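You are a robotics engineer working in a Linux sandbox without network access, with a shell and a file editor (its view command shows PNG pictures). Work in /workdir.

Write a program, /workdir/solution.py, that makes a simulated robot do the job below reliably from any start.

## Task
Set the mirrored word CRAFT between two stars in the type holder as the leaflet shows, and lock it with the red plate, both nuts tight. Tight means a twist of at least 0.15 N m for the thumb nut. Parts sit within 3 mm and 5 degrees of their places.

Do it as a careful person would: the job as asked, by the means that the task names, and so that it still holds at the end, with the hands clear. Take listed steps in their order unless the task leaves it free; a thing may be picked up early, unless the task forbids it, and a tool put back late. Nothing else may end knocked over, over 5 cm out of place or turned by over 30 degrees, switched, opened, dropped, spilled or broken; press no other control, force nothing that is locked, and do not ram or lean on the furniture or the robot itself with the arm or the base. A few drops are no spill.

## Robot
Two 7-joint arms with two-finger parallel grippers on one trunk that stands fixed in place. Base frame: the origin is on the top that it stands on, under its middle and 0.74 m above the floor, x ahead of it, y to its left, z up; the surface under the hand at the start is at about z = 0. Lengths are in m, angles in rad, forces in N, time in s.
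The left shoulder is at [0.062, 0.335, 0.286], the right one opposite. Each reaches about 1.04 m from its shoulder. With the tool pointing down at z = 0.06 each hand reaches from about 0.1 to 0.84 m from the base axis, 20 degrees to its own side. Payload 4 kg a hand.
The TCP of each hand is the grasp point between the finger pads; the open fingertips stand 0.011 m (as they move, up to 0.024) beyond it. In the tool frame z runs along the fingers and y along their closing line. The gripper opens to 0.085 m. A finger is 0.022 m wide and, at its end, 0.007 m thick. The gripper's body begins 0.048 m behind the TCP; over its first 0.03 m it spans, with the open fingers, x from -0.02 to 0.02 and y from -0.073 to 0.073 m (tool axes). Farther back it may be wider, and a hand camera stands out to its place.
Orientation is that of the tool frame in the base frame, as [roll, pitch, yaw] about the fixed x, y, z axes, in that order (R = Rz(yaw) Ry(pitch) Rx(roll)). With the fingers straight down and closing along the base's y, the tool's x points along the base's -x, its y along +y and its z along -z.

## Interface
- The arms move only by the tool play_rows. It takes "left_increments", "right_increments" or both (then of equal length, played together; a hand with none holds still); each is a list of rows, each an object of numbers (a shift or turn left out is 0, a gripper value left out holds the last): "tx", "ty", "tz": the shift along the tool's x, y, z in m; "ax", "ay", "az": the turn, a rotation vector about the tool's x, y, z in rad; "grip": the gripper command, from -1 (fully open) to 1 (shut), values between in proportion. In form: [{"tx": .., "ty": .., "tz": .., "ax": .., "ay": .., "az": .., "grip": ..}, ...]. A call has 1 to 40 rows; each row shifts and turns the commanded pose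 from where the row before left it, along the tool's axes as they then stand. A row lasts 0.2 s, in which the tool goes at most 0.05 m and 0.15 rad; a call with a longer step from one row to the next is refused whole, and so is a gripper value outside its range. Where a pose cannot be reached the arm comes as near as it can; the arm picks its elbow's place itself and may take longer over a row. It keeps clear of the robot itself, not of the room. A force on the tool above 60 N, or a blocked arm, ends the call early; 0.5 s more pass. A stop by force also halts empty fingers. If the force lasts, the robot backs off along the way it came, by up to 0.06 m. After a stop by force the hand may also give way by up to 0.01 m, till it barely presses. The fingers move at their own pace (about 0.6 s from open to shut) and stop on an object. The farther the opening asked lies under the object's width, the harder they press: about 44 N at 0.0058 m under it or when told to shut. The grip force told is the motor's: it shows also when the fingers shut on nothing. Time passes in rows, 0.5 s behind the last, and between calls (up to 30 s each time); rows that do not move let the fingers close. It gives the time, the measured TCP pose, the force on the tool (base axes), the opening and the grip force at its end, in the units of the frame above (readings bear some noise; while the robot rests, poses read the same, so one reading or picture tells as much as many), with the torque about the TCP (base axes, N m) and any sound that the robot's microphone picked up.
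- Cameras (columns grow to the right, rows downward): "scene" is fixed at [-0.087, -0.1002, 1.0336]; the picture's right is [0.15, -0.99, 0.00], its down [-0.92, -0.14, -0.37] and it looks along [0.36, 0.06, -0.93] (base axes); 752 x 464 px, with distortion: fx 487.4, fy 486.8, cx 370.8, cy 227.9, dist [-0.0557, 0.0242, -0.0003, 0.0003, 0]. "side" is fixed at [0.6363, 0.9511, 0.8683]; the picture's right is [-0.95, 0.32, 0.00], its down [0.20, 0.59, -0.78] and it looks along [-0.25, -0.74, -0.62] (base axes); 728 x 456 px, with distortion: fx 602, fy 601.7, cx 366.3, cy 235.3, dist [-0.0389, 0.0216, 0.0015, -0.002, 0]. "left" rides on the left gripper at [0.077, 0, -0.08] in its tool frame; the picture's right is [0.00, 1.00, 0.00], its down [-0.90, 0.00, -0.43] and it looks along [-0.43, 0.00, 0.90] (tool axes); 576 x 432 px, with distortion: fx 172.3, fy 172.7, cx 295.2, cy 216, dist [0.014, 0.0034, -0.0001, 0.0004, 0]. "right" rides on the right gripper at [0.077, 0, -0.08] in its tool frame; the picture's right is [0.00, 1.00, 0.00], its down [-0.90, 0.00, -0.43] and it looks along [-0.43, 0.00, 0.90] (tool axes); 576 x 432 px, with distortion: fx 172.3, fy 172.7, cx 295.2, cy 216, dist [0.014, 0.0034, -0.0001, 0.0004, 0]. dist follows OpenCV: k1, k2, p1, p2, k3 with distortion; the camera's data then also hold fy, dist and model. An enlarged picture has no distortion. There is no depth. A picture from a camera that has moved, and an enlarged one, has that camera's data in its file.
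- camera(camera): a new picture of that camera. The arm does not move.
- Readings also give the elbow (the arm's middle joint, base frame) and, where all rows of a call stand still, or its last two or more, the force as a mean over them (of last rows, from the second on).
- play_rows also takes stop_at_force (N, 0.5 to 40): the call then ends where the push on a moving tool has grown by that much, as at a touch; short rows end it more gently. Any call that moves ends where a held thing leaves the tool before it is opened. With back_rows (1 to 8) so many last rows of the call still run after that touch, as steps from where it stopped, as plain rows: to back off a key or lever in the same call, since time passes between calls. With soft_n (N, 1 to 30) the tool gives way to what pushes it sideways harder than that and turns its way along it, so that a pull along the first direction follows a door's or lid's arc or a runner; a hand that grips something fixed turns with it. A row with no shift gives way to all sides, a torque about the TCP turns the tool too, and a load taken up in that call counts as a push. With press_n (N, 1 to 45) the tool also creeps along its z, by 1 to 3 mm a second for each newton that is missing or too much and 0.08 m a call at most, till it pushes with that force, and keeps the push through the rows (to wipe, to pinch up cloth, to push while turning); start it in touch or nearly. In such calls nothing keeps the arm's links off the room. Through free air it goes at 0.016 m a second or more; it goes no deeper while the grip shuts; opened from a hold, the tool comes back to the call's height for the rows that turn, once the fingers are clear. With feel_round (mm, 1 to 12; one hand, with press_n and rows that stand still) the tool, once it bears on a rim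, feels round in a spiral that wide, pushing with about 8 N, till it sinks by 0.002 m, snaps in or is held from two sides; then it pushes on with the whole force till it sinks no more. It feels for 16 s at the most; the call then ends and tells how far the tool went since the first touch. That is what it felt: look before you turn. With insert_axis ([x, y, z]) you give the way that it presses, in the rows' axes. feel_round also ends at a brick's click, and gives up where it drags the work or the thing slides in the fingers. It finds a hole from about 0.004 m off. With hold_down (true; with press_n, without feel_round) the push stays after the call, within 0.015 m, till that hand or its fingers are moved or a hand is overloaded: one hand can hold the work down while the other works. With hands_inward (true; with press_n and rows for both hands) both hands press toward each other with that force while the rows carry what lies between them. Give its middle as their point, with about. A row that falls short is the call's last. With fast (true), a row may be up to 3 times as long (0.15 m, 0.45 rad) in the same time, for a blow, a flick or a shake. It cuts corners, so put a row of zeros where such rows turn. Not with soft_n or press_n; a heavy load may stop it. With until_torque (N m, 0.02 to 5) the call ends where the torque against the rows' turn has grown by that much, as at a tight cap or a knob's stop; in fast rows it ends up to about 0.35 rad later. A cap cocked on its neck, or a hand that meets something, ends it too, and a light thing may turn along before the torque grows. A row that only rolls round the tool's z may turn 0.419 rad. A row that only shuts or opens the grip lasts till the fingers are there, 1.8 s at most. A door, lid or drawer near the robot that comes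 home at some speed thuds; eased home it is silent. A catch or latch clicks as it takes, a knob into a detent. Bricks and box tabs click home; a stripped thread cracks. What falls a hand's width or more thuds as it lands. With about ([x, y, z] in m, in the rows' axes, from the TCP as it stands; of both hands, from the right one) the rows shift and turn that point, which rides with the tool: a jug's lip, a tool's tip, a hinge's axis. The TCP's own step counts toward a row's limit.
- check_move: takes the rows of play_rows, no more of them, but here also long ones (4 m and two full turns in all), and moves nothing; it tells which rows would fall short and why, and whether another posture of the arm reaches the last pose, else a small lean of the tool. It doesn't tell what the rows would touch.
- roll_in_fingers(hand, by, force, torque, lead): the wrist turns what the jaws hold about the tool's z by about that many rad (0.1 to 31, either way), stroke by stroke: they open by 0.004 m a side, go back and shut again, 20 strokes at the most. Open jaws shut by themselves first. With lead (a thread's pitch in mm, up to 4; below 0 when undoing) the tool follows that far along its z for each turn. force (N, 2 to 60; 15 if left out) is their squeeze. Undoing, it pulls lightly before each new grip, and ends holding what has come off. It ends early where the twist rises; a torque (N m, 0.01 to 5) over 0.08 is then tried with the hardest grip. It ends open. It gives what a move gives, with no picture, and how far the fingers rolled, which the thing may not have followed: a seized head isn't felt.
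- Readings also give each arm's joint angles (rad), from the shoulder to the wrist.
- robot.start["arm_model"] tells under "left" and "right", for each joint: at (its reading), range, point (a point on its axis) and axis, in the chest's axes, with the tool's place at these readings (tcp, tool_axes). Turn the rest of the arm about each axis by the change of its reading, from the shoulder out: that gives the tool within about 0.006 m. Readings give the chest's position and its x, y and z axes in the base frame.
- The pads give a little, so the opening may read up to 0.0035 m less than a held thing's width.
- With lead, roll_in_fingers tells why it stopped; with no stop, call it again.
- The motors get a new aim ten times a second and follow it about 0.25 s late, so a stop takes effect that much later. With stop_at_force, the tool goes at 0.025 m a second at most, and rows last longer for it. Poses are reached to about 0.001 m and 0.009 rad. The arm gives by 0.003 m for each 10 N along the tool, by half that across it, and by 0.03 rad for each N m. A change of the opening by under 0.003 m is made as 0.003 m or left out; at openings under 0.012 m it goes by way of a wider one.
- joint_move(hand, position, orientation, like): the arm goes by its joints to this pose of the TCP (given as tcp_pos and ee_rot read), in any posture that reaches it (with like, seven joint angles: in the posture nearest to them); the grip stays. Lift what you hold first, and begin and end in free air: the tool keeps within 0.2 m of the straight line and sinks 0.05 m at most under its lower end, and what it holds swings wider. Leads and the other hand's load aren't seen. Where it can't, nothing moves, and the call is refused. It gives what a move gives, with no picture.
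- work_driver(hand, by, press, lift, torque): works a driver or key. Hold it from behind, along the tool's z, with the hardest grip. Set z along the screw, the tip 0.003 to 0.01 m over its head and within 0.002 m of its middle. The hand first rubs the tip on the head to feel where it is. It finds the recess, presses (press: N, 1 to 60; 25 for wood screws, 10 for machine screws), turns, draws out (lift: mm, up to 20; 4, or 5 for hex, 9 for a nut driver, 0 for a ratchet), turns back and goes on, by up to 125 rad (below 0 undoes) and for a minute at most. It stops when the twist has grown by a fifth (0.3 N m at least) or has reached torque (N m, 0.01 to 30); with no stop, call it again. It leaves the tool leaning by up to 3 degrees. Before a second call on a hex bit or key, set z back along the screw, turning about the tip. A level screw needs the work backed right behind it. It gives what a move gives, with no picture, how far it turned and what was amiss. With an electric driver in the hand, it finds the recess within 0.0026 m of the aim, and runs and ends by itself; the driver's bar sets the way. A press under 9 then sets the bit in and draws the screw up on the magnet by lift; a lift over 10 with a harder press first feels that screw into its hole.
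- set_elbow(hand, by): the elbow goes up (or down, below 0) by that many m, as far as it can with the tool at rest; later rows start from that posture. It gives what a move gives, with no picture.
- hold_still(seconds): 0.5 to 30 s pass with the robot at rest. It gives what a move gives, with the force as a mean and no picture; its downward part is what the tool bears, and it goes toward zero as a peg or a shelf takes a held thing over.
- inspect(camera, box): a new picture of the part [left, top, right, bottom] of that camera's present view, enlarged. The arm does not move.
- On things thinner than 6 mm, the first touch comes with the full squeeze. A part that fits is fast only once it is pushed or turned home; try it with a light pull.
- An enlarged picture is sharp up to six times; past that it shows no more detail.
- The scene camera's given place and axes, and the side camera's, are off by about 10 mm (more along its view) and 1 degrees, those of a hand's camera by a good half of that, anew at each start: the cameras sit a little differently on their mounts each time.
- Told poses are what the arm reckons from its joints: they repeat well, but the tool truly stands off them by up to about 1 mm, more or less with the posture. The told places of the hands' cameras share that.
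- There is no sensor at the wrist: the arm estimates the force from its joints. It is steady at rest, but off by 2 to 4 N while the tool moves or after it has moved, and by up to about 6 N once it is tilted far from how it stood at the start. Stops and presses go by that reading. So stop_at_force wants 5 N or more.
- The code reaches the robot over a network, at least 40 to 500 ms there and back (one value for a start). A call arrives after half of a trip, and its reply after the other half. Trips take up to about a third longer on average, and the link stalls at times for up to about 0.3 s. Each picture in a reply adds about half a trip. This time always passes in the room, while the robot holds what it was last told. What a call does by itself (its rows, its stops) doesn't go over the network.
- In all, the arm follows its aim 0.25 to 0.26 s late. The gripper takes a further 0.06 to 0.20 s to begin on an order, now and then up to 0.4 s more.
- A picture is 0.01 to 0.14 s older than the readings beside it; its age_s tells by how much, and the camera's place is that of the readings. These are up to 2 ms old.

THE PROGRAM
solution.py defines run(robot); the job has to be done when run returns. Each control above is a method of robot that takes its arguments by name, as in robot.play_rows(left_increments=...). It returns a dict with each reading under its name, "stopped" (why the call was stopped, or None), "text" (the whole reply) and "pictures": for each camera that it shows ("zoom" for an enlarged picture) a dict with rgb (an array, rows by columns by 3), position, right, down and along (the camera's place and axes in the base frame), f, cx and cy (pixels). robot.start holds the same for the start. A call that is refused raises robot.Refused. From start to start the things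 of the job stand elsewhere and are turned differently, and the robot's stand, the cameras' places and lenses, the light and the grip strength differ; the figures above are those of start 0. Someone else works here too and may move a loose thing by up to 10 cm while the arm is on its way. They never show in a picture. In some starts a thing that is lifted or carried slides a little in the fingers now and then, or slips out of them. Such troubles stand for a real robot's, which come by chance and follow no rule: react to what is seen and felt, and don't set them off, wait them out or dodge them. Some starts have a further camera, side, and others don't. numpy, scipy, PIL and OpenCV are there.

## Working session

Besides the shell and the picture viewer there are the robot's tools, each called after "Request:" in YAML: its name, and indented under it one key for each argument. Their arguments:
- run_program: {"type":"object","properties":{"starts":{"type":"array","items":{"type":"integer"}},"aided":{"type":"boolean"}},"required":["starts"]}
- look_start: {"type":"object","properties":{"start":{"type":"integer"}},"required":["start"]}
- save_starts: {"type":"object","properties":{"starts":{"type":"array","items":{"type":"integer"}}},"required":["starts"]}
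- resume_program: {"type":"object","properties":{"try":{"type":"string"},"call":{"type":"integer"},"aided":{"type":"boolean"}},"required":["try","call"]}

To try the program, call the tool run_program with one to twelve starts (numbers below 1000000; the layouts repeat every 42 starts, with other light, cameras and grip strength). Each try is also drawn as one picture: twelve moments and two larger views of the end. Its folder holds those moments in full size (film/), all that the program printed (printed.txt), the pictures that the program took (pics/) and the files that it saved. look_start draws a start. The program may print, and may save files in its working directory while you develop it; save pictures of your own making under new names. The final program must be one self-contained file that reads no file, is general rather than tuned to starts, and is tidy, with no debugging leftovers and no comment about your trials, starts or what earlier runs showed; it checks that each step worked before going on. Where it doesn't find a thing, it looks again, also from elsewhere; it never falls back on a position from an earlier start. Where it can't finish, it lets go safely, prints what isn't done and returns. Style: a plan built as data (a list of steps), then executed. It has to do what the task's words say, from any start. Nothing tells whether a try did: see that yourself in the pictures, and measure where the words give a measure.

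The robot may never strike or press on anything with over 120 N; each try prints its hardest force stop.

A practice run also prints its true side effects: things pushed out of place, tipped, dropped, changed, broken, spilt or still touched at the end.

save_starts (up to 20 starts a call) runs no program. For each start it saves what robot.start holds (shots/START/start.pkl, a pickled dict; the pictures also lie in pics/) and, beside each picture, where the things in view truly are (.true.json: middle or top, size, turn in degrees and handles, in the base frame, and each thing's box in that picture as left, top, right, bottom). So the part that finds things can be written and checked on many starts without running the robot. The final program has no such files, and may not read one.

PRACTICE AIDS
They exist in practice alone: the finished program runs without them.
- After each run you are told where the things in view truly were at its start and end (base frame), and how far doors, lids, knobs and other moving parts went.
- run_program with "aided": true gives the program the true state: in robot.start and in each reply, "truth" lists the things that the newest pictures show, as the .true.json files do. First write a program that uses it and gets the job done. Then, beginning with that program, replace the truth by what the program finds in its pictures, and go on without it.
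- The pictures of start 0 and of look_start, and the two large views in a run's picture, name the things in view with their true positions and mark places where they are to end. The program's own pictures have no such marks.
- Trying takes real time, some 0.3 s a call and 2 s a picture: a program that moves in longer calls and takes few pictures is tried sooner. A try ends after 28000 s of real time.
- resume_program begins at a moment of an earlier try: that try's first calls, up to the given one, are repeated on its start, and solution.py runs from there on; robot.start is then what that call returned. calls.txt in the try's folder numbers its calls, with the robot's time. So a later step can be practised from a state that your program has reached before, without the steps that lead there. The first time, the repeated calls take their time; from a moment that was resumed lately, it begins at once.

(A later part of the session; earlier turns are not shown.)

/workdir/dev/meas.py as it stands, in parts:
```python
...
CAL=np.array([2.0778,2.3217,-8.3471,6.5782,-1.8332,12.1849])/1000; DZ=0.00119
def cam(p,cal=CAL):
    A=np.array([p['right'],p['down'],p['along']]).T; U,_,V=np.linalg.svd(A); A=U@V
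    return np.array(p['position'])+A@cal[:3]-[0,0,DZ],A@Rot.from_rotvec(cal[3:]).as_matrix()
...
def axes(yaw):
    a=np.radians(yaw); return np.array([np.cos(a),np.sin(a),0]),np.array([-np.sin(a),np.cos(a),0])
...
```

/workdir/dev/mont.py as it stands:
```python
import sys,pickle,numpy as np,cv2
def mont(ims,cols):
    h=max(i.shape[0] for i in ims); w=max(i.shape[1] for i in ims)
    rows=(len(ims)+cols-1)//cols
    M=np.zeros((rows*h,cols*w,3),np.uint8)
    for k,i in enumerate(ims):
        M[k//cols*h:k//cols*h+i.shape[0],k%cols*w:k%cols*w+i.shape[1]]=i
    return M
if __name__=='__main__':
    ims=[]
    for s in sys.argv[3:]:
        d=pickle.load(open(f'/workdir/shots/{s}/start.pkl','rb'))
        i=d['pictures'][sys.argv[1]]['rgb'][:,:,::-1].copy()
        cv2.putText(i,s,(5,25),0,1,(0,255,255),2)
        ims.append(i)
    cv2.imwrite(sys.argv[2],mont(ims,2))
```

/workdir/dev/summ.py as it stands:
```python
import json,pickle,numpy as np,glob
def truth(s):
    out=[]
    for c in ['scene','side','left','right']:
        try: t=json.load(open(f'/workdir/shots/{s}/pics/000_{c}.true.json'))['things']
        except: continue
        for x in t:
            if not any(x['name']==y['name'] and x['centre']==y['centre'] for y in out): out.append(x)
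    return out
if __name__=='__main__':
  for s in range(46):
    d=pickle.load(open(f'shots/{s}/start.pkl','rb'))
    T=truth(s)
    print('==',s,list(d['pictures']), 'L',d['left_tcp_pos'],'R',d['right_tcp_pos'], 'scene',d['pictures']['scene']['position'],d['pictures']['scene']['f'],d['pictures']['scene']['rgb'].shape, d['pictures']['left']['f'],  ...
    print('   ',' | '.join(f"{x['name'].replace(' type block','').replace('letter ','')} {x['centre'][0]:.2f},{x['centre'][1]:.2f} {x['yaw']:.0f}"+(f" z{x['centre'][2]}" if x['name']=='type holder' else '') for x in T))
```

View /workdir/v/a.png

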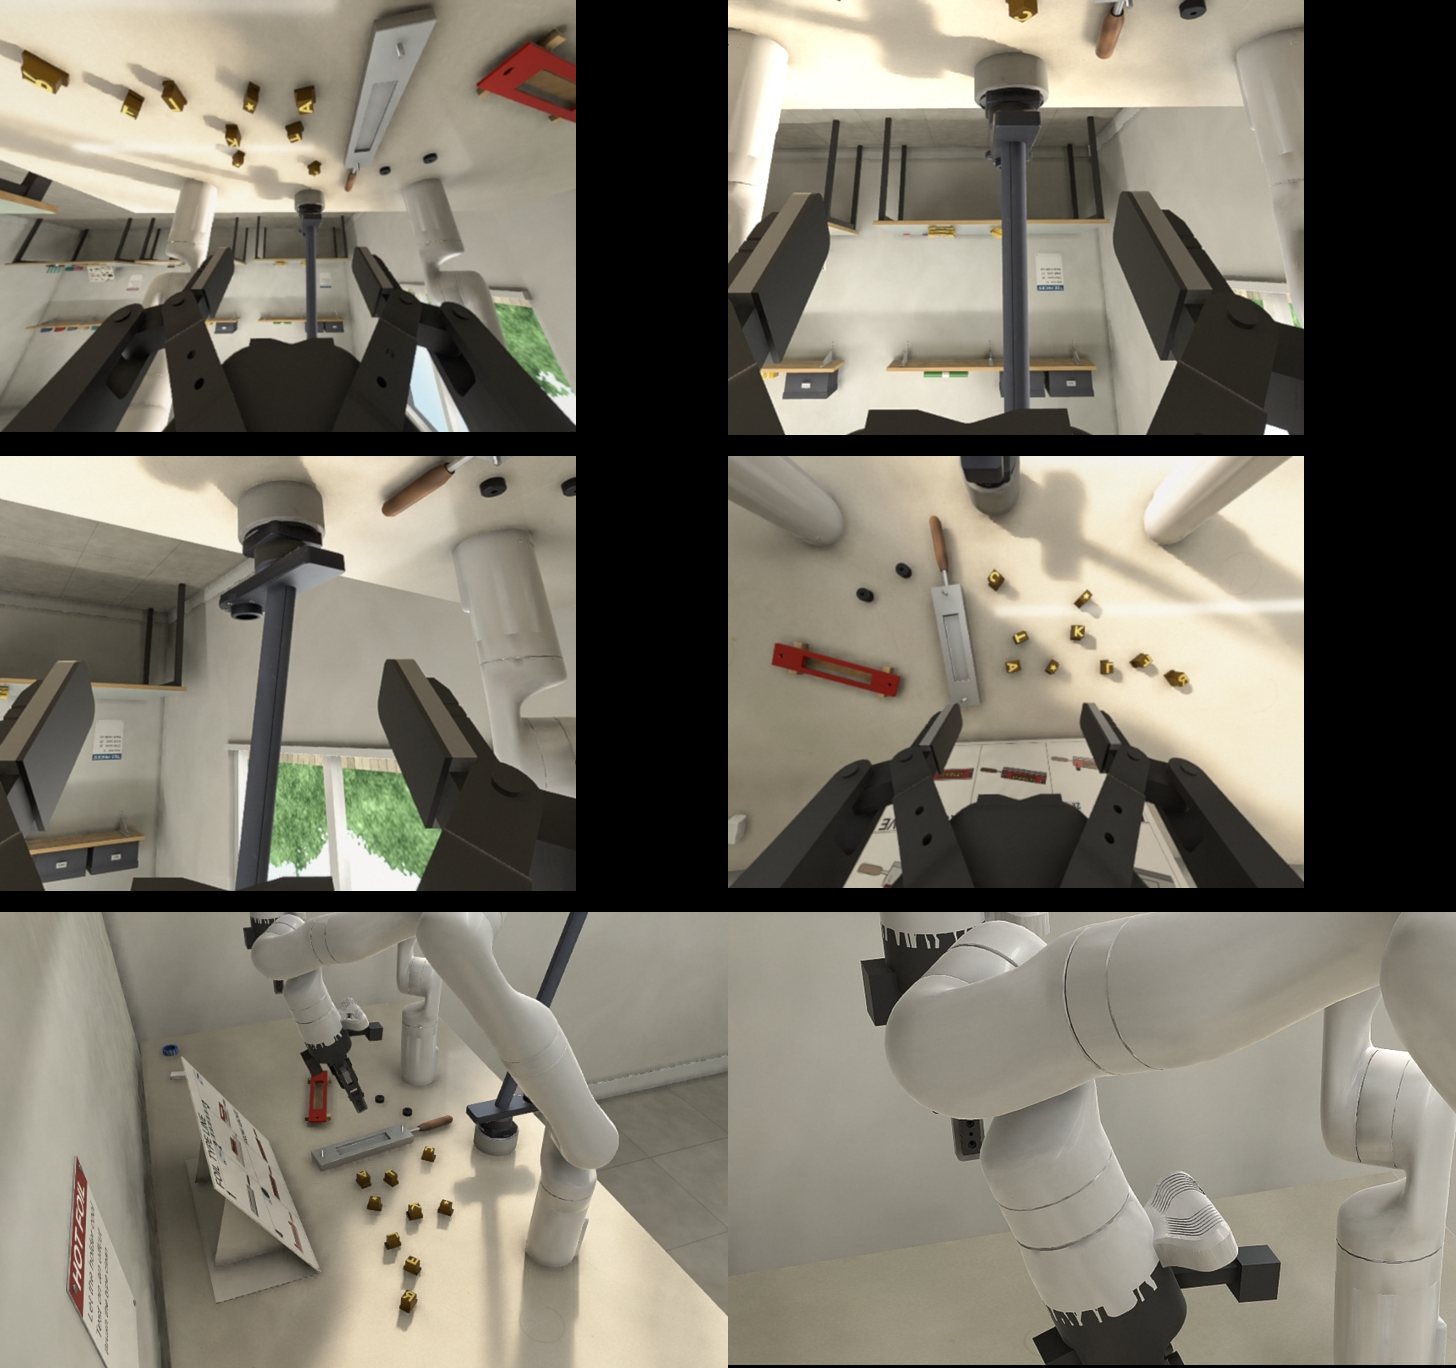

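```bash
cd /workdir
python3 - <<'E'
import sys; sys.path.insert(0,'/workdir/dev')
from meas import *
LL=pickle.load(open('runs/009_start0/log.pkl','rb'))
def ray(p,uv,cal):
    c,A=cam(p,cal); K=np.array([[p['f'],0,p['cx']],[0,p.get('fy',p['f']),p['cy']],[0,0,1]]); n=cv2.undistortPoints(np.array([[uv]],float),K,np.array(p.get('dist',np.zeros(5))))[0,0]; d=A@[*n,1]; return c,d/np.linalg.norm(d)
def tri(*rs):
    M=sum(np.eye(3)-np.outer(d,d) for c,d in rs); return np.linalg.solve(M,sum((np.eye(3)-np.outer(d,d))@c for c,d in rs))
a,b=LL[1]['pic'],LL[3]['pic']
print('bracket top front corners',tri(ray(a,(997-728,124),CAL),ray(b,(325,563-456),CAL)),tri(ray(a,(1040-728,124),CAL),ray(b,(346,568-456),CAL)))
print('bracket low corner',tri(ray(a,(997-728,112),CAL),ray(b,(322,545-456),CAL)))
print('mast',tri(ray(a,(1016-728,300),CAL),ray(b,(268,720-456),CAL)), 'base top',tri(ray(a,(1011-728,92),CAL),ray(b,(281,530-456),CAL)))
def projd(p,X,cal):
    c,A=cam(p,cal); q=((X-c)@A).reshape(-1,3); K=np.array([[p['f'],0,p['cx']],[0,p.get('fy',p['f']),p['cy']],[0,0,1]])
    return cv2.projectPoints(q,np.zeros(3),np.zeros(3),K,np.array(p.get('dist',np.zeros(5))))[0].reshape(X.shape[:-1]+(2,)).astype(np.float32)
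d=pickle.load(open('shots/0/start.pkl','rb')); ims=[]
ex,ey=axes(-88); 
def board(p,cal,C,ex,ey,ang):
    up=ey*np.cos(np.radians(ang))+np.array([0,0,np.sin(np.radians(ang))])
    X=C-0.0965*ey+np.arange(-.23,.23,.001)[None,:,None]*ex+np.arange(.33,-.02,-.001)[:,None,None]*up
    m=projd(p,X,cal); im=cv2.remap(p['rgb'],m[...,0],m[...,1],cv2.INTER_CUBIC)[:,:,::-1].copy()
    for u in range(30,460,50): im[::4,u]=(255,0,0)
    for v in range(30,350,50): im[v,::4]=(255,0,0)
    return im
for ang in (60,65): ims.append(board(d['pictures']['left'],CAL,np.array([0.592,0.034,0]),ex,ey,ang))
from summ import truth
for s in (5,):
    t=[x for x in truth(s) if x['name']=='leaflet'][0]; ex,ey=axes(t['yaw']); p=pickle.load(open(f'shots/{s}/start.pkl','rb'))['pictures']['scene']
    for ang in (60,65): ims.append(board(p,CAL*0,np.array(t['centre'])*[1,1,0],ex,ey,ang))
cv2.imwrite('v/a.png',mont(ims,2))
E
```

```text
bracket top front corners [0.0967 0.0257 0.1151] [ 0.0714 -0.0237  0.1042]
bracket low corner [0.0946 0.0256 0.0988]
mast [-0.0203  0.0087  0.2685] base top [-0.0007  0.0008  0.0343]
```

View /workdir/v/a.png

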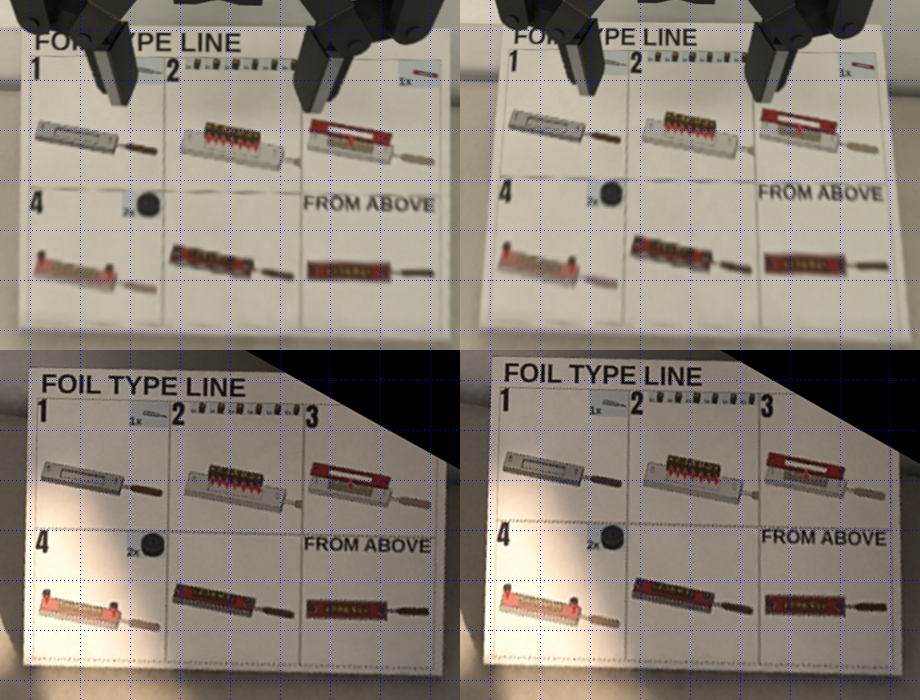

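```bash
cd /workdir; ls; ls dev; cat dev/xlib.py
```

```text
dev
pics
runs
shots
solution.py
start0
v
cal1.py
e1.py
e2.py
e3.py
e4.py
m.py
meas.py
mont.py
summ.py
xlib.py
import numpy as np, cv2, pickle
from scipy.spatial.transform import Rotation as Rot
np.set_printoptions(precision=4, suppress=True, linewidth=160)
def down(yaw,tilt=0,roll=0):
    # tool x at heading yaw
    c,s=np.cos(yaw),np.sin(yaw)
    R=np.array([[c,s,0],[s,-c,0],[0,0,-1.]])
    return R@Rot.from_euler('y',tilt).as_matrix()@Rot.from_euler('x',roll).as_matrix()
class X:
    def __init__(s,robot):
        s.r=robot; s.last=robot.start; s.log=[]; s.truth=robot.start.get('truth')
        s.cmd={h:s.pose(h) for h in('left','right')}
    def pose(s,h):
        return np.array(s.last[h+'_tcp_pos']),Rot.from_euler('xyz',s.last[h+'_ee_rot']).as_matrix()
    def rows(s,h,p,R,step=0.04,astep=0.14,frm=None):
        p0,R0=frm or s.cmd[h]
        rv=Rot.from_matrix(R0.T@R).as_rotvec()
        n=int(max(1,np.ceil(np.linalg.norm(p-p0)/step),np.ceil(np.linalg.norm(rv)/astep)))
        out=[]
        for i in range(n):
            Ri=R0@Rot.from_rotvec(rv*i/n).as_matrix()
            t=Ri.T@(p-p0)/n
            out.append(dict(zip(('tx','ty','tz','ax','ay','az'),map(float,np.r_[t,rv/n]))))
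        return out
    def play(s,h,rows,**k):
        s.last=s.r.play_rows(**{h+'_increments':rows},**k)
        if s.last.get('truth'): s.truth=s.last['truth']
        return s.last
    def move(s,h,p,R,step=0.04,astep=0.14,still=0,**k):
        p=np.array(p,float)
        r=s.play(h,s.rows(h,p,R,step,astep)+[{}]*still,**k); s.cmd[h]=(p,R)
        q,Q=s.pose(h)
        print(h,'t',r['time'],'to',p,'err mm',(q-p)*1000,'rot',Rot.from_matrix(Q@R.T).as_rotvec(),'F',r[h+'_wrist_force'],r['stopped'])
        if r['stopped']: s.cmd[h]=(q,Q); print(r['text'])
        return r
    def grip(s,h,w):
        r=s.play(h,[{'grip':float(np.clip(1-2*w/0.085,-1,1))}]); print('grip',w,r[h+'_grip_width'],r[h+'_finger_force']); return r
    def shot(s,cam,box=None,tag=''):
        r=s.r.inspect(camera=cam,box=[int(b) for b in box]) if box is not None else s.r.camera(camera=cam)
        pic=r['pictures']['zoom' if box is not None else cam]
        s.log.append(dict(cam=cam,box=box,tag=tag,pic=pic,read={k:v for k,v in s.last.items() if k not in('pictures','text')},truth=r.get('truth')))
        return pic
    def aim(s,h,P,size=96,tag=''):
        p,R=s.pose(h); c=p+R@[0.077,0,-0.08]; A=R@np.array([[0,1,0],[-.9026,0,-.4303],[-.4303,0,.9026]]).T
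        q=A.T@(np.array(P)-c); u,v=295.2+172.3*q[0]/q[2],216+172.7*q[1]/q[2]
        w,hh=size,size*3//4
        l=int(np.clip(u-w/2,0,576-w)); t=int(np.clip(v-hh/2,0,432-hh))
        return s.shot(h,[l,t,l+w,t+hh],tag)
    def save(s,n='log.pkl'): pickle.dump(s.log,open(n,'wb'))
```

```bash
cd /workdir; cat dev/summ.py; cat dev/meas.py; cat dev/cal1.py; cat dev/m.py dev/mont.py; ls shots/0 shots/0/pics; cat shots/0/pics/*scene*.true.json | head -c 3000
```

```text
import json,pickle,numpy as np,glob
def truth(s):
    out=[]
    for c in ['scene','side','left','right']:
        try: t=json.load(open(f'/workdir/shots/{s}/pics/000_{c}.true.json'))['things']
        except: continue
        for x in t:
            if not any(x['name']==y['name'] and x['centre']==y['centre'] for y in out): out.append(x)
    return out
if __name__=='__main__':
  for s in range(46):
    d=pickle.load(open(f'shots/{s}/start.pkl','rb'))
    T=truth(s)
    print('==',s,list(d['pictures']), 'L',d['left_tcp_pos'],'R',d['right_tcp_pos'], 'scene',d['pictures']['scene']['position'],d['pictures']['scene']['f'],d['pictures']['scene']['rgb'].shape, d['pictures']['left']['f'], d['pictures']['left']['rgb'].shape)
    print('   ',' | '.join(f"{x['name'].replace(' type block','').replace('letter ','')} {x['centre'][0]:.2f},{x['centre'][1]:.2f} {x['yaw']:.0f}"+(f" z{x['centre'][2]}" if x['name']=='type holder' else '') for x in T))
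import sys; sys.path.insert(0,'/workdir/dev')
from xlib import *
from mont import mont
CAL=np.array([2.0778,2.3217,-8.3471,6.5782,-1.8332,12.1849])/1000; DZ=0.00119
def cam(p,cal=CAL):
    A=np.array([p['right'],p['down'],p['along']]).T; U,_,V=np.linalg.svd(A); A=U@V
    return np.array(p['position'])+A@cal[:3]-[0,0,DZ],A@Rot.from_rotvec(cal[3:]).as_matrix()
def proj(p,X):
    c,A=cam(p); q=(X-c)@A; return q[...,:2]/q[...,2:]*p['f']+[p['cx'],p['cy']]
def rect(p,O,ex,ey,hx,hy,res=0.1e-3):
    u=np.arange(-hx,hx+res/2,res); v=np.arange(hy,-hy-res/2,-res)
    X=O+u[None,:,None]*ex+v[:,None,None]*ey
    m=proj(p,X).astype(np.float32)
    return cv2.remap(p['rgb'],m[...,0],m[...,1],cv2.INTER_CUBIC)
def axes(yaw):
    a=np.radians(yaw); return np.array([np.cos(a),np.sin(a),0]),np.array([-np.sin(a),np.cos(a),0])
L=pickle.load(open('/workdir/runs/007_start0/log.pkl','rb'))
from scipy.signal import find_peaks
from scipy import ndimage as ndi
def prof(i,O,ex,ey,c,axis,span,along,z,thr=1.5,LL=None):
    LL=LL or L
    o=O+c[0]*1e-3*ex+c[1]*1e-3*ey; o[2]=z
    a,b=(ex,ey) if axis==0 else (ey,ex)
    im=rect(LL[i]['pic'],o,a,b,span*1e-3,along*1e-3,0.05e-3).astype(float)
    p=im.mean(0); g=ndi.gaussian_filter1d(p,1.5,axis=0,order=1)*2
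    m=np.linalg.norm(g,axis=1)/1.73; k,_=find_peaks(m,height=thr)
    cc=cam(LL[i]['pic'])[0]-O
    print(i,'axis',axis,'cam %.0f %.0f %.0f'%(cc@ex*1e3,cc@ey*1e3,(cc[2]+O[2]-z)*1e3),' '.join('%.2f(%+.0f)'%(c[axis]-span+j*.05,g[j].mean()) for j in k))
TR={}
for t in L[0]['truth']: TR.setdefault(t['name'].replace(' type block',''),t)
import sys; sys.path.insert(0,'/workdir/dev')
from xlib import *
from scipy.optimize import least_squares
from scipy import ndimage as ndi
L=pickle.load(open(sys.argv[1],'rb'))
def corners(rgb):
    g=rgb[:,:,:2].astype(np.float32).mean(2); y=g-rgb[:,:,2]
    sat=y/(g+5)>0.38; top=np.percentile(g[sat],97); m=((g>0.72*top)&(y/(g+5)>0.3)).astype(np.uint8)
    cs,hi=cv2.findContours(m,cv2.RETR_CCOMP,cv2.CHAIN_APPROX_NONE)
    k=min([i for i in range(len(cs)) if hi[0][i][3]<0 and cv2.contourArea(cs[i])>1000],key=lambda i:np.linalg.norm(cs[i][:,0].mean(0)-[288,217]))
    P=cv2.approxPolyDP(cs[k],2,True)[:,0].astype(float)
    while len(P)>8:
        a=np.roll(P,1,0)-P; b=np.roll(P,-1,0)-P; P=np.delete(P,np.argmin(abs(a[:,0]*b[:,1]-a[:,1]*b[:,0])),0)
    assert len(P)==8,len(P)
    lines=[]
    for a,b in zip(P,np.roll(P,-1,0)):
        d=(b-a)/np.linalg.norm(b-a); n=np.array([-d[1],d[0]])
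        pts=a+np.linspace(.2,.8,20)[:,None]*(b-a); s=np.arange(-5,5.01,.25)
        S=pts[:,None]+s[None,:,None]*n
        v=ndi.map_coordinates(ndi.gaussian_filter(g,0.7),[S[...,1],S[...,0]],order=3)
        gr=np.abs(np.diff(v,axis=1))**3; o=(gr*(s[1:]-.125)).sum(1)/gr.sum(1)
        q=pts+o[:,None]*n; c=q.mean(0); nn=np.linalg.svd(q-c)[2][1]; lines.append(np.r_[nn,-nn@c])
    C=np.array([np.cross(lines[i-1],lines[i]) for i in range(8)]); return C[:,:2]/C[:,2:]
def cam(p): return np.array(p['position']),np.array([p['right'],p['down'],p['along']]).T
obs=[]
for e in L:
    if e['tag']!='A': continue
    p=e['pic']; C=corners(p['rgb']); c,A=cam(p); U,_,V=np.linalg.svd(A); A=U@V
    r=np.c_[(C-[p['cx'],p['cy']])/p['f'],np.ones(8)]@A.T; W=c+r*((0.028-c[2])/r[:,2])[:,None]
    W0=W-W.mean(0); k=np.argmax(W0@[np.cos(np.radians(101+45)),np.sin(np.radians(101+45)),0]*1+W0@[np.cos(np.radians(101)),np.sin(np.radians(101)),0])
    C=np.roll(C,-k,0); W=np.roll(W,-k,0)
    tp=np.array(e['read']['left_tcp_pos']);tR=Rot.from_euler('xyz',e['read']['left_ee_rot']).as_matrix()
    print(W.mean(0), tR.T@(c-tp), Rot.from_matrix(tR.T@A).as_rotvec(),p['f'],p['cx'],p['cy'],e['box'])
    obs.append((C,c,A,p,W))
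def res(x,free):
    X=x[9:].reshape(8,2); X=np.c_[X,np.full(8,0.028+x[6]*free[0])]; out=[]
    for C,c,A,p,W in obs:
        q=(X-(c+A@x[:3]))@(A@Rot.from_rotvec(x[3:6]).as_matrix())
        out.append(((q[:,:2]/q[:,2:]*(1+x[7]*free[1]))-(C-[p['cx'],p['cy']])/p['f'])*q[:,2:]*1000)
    return np.array(out)
for free in ((0,0),(1,0),(1,1)):
    x0=np.r_[np.zeros(9),obs[1][4][:,:2].ravel()]
    s=least_squares(lambda x:res(x,free).ravel(),x0,x_scale=1e-3)
    r=res(s.x,free); print(free,s.x[:8]*1000,'rms',r.std()); print(r.mean(1).T); print((r-r.mean(1,keepdims=True)).std((1,2)))
    X=s.x[9:].reshape(8,2); a=np.radians(11); print(((X-[0.336,0.032])@[[np.cos(a),-np.sin(a)],[np.sin(a),np.cos(a)]]*1000).T)
import sys,cv2
sys.path.insert(0,'/workdir/dev')
from mont import mont
out=sys.argv[1]; cols=int(sys.argv[2])
cv2.imwrite(out,mont([cv2.imread(p) for p in sys.argv[3:]],cols))
import sys,pickle,numpy as np,cv2
def mont(ims,cols):
    h=max(i.shape[0] for i in ims); w=max(i.shape[1] for i in ims)
    rows=(len(ims)+cols-1)//cols
    M=np.zeros((rows*h,cols*w,3),np.uint8)
    for k,i in enumerate(ims):
        M[k//cols*h:k//cols*h+i.shape[0],k%cols*w:k%cols*w+i.shape[1]]=i
    return M
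if __name__=='__main__':
    ims=[]
    for s in sys.argv[3:]:
        d=pickle.load(open(f'/workdir/shots/{s}/start.pkl','rb'))
        i=d['pictures'][sys.argv[1]]['rgb'][:,:,::-1].copy()
        cv2.putText(i,s,(5,25),0,1,(0,255,255),2)
        ims.append(i)
    cv2.imwrite(sys.argv[2],mont(ims,2))
shots/0:
pics
start.pkl

shots/0/pics:
000_left.json
000_left.png
000_left.true.json
000_right.json
000_right.png
000_right.true.json
000_scene.json
000_scene.png
000_scene.true.json
000_side.json
000_side.png
000_side.true.json
{"time_s": 0.0, "things": [{"name": "type holder", "centre": [0.239, -0.086, 0.019], "size": [0.358, 0.056, 0.038], "yaw": -173.0, "tilt": 0, "foot_top_z": [0.0, 0.038], "box": [380, 189, 407, 348]}, {"name": "star type block", "centre": [0.339, 0.111, 0.014], "size": [0.016, 0.03, 0.028], "yaw": 58.0, "tilt": 0, "foot_top_z": [0.0, 0.028], "box": [307, 204, 321, 220]}, {"name": "letter t type block", "centre": [0.279, 0.048, 0.014], "size": [0.018, 0.03, 0.028], "yaw": -157.0, "tilt": 0, "foot_top_z": [0.0, 0.028], "box": [329, 232, 344, 246]}, {"name": "letter f type block", "centre": [0.327, 0.289, 0.014], "size": [0.017, 0.03, 0.028], "yaw": 39.0, "tilt": 0, "foot_top_z": [0.0, 0.028], "box": [230, 199, 246, 213]}, {"name": "letter a type block", "centre": [0.336, 0.032, 0.014], "size": [0.022, 0.03, 0.028], "yaw": 11.0, "tilt": 0, "foot_top_z": [0.0, 0.028], "box": [341, 210, 355, 224]}, {"name": "letter r type block", "centre": [0.364, 0.36, 0.014], "size": [0.02, 0.03, 0.028], "yaw": 128.0, "tilt": 0, "foot_top_z": [0.0, 0.028], "box": [205, 180, 220, 197]}, {"name": "letter c type block", "centre": [0.17, 0.001, 0.014], "size": [0.019, 0.03, 0.028], "yaw": -129.0, "tilt": 0, "foot_top_z": [0.0, 0.028], "box": [341, 281, 357, 298]}, {"name":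 "star type block", "centre": [0.206, 0.171, 0.014], "size": [0.016, 0.03, 0.028], "yaw": -134.0, "tilt": 0, "foot_top_z": [0.0, 0.028], "box": [268, 255, 284, 271]}, {"name": "keeper plate", "centre": [0.342, -0.312, 0.015], "size": [0.232, 0.044, 0.006], "yaw": -107.0, "tilt": 0, "foot_top_z": [0.012, 0.018], "box": [448, 206, 542, 259]}, {"name": "thumb nut", "centre": [0.15, -0.177, 0.006], "size": [0.025, 0.024, 0.012], "yaw": -32.0, "tilt": 0, "foot_top_z": [0.0, 0.012], "box": [425, 304, 437, 317]}, {"name": "thumb nut", "centre": [0.195, -0.255, 0.006], "size": [0.025, 0.024, 0.012], "yaw": -55.0, "tilt": 0, "foot_top_z": [0.0, 0.012], "box": [462, 288, 475, 301]}, {"name": "leaflet", "centre": [0.592, 0.034, 0.133], "size": [0.42, 0.193, 0.265], "yaw": -88.0, "tilt": 0, "foot_top_z": [0.0, 0.265], "box": [262, 22, 467, 167]}, {"name": "plate rest", "centre": [0.342, -0.312, 0.006], "size": [0.184, 0.064, 0.012], "yaw": -107.0, "tilt": 0, "foot_top_z": [0.0, 0.012], "box": [455, 207, 542, 265]}, {"name": "letter l type block", "centre": [0.34, 0.22, 0.014], "size": [0.015, 0.03, 0.028], "yaw": -87.0, "tilt": 0, "foot_top_z": [0.0, 0.028], "box": [262, 198, 273, 213]}, {"name": "eraser", "centre": [0.67, -0.55, 0.006], "size": [0.022, 0.052, 0.012], "yaw": -104.0, "tilt": 0, "foot_top_z": [0.0, 0.012]}, {"name": "letter k type block", "centre": [0.27, 0.16, 0.014], "size": [0.021, 0.03, 0.028], "yaw": -93.0, "tilt": 0, "foot_top_z": [0.0, 0.028], "box": [279, 229, 293, 245]}]}
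```

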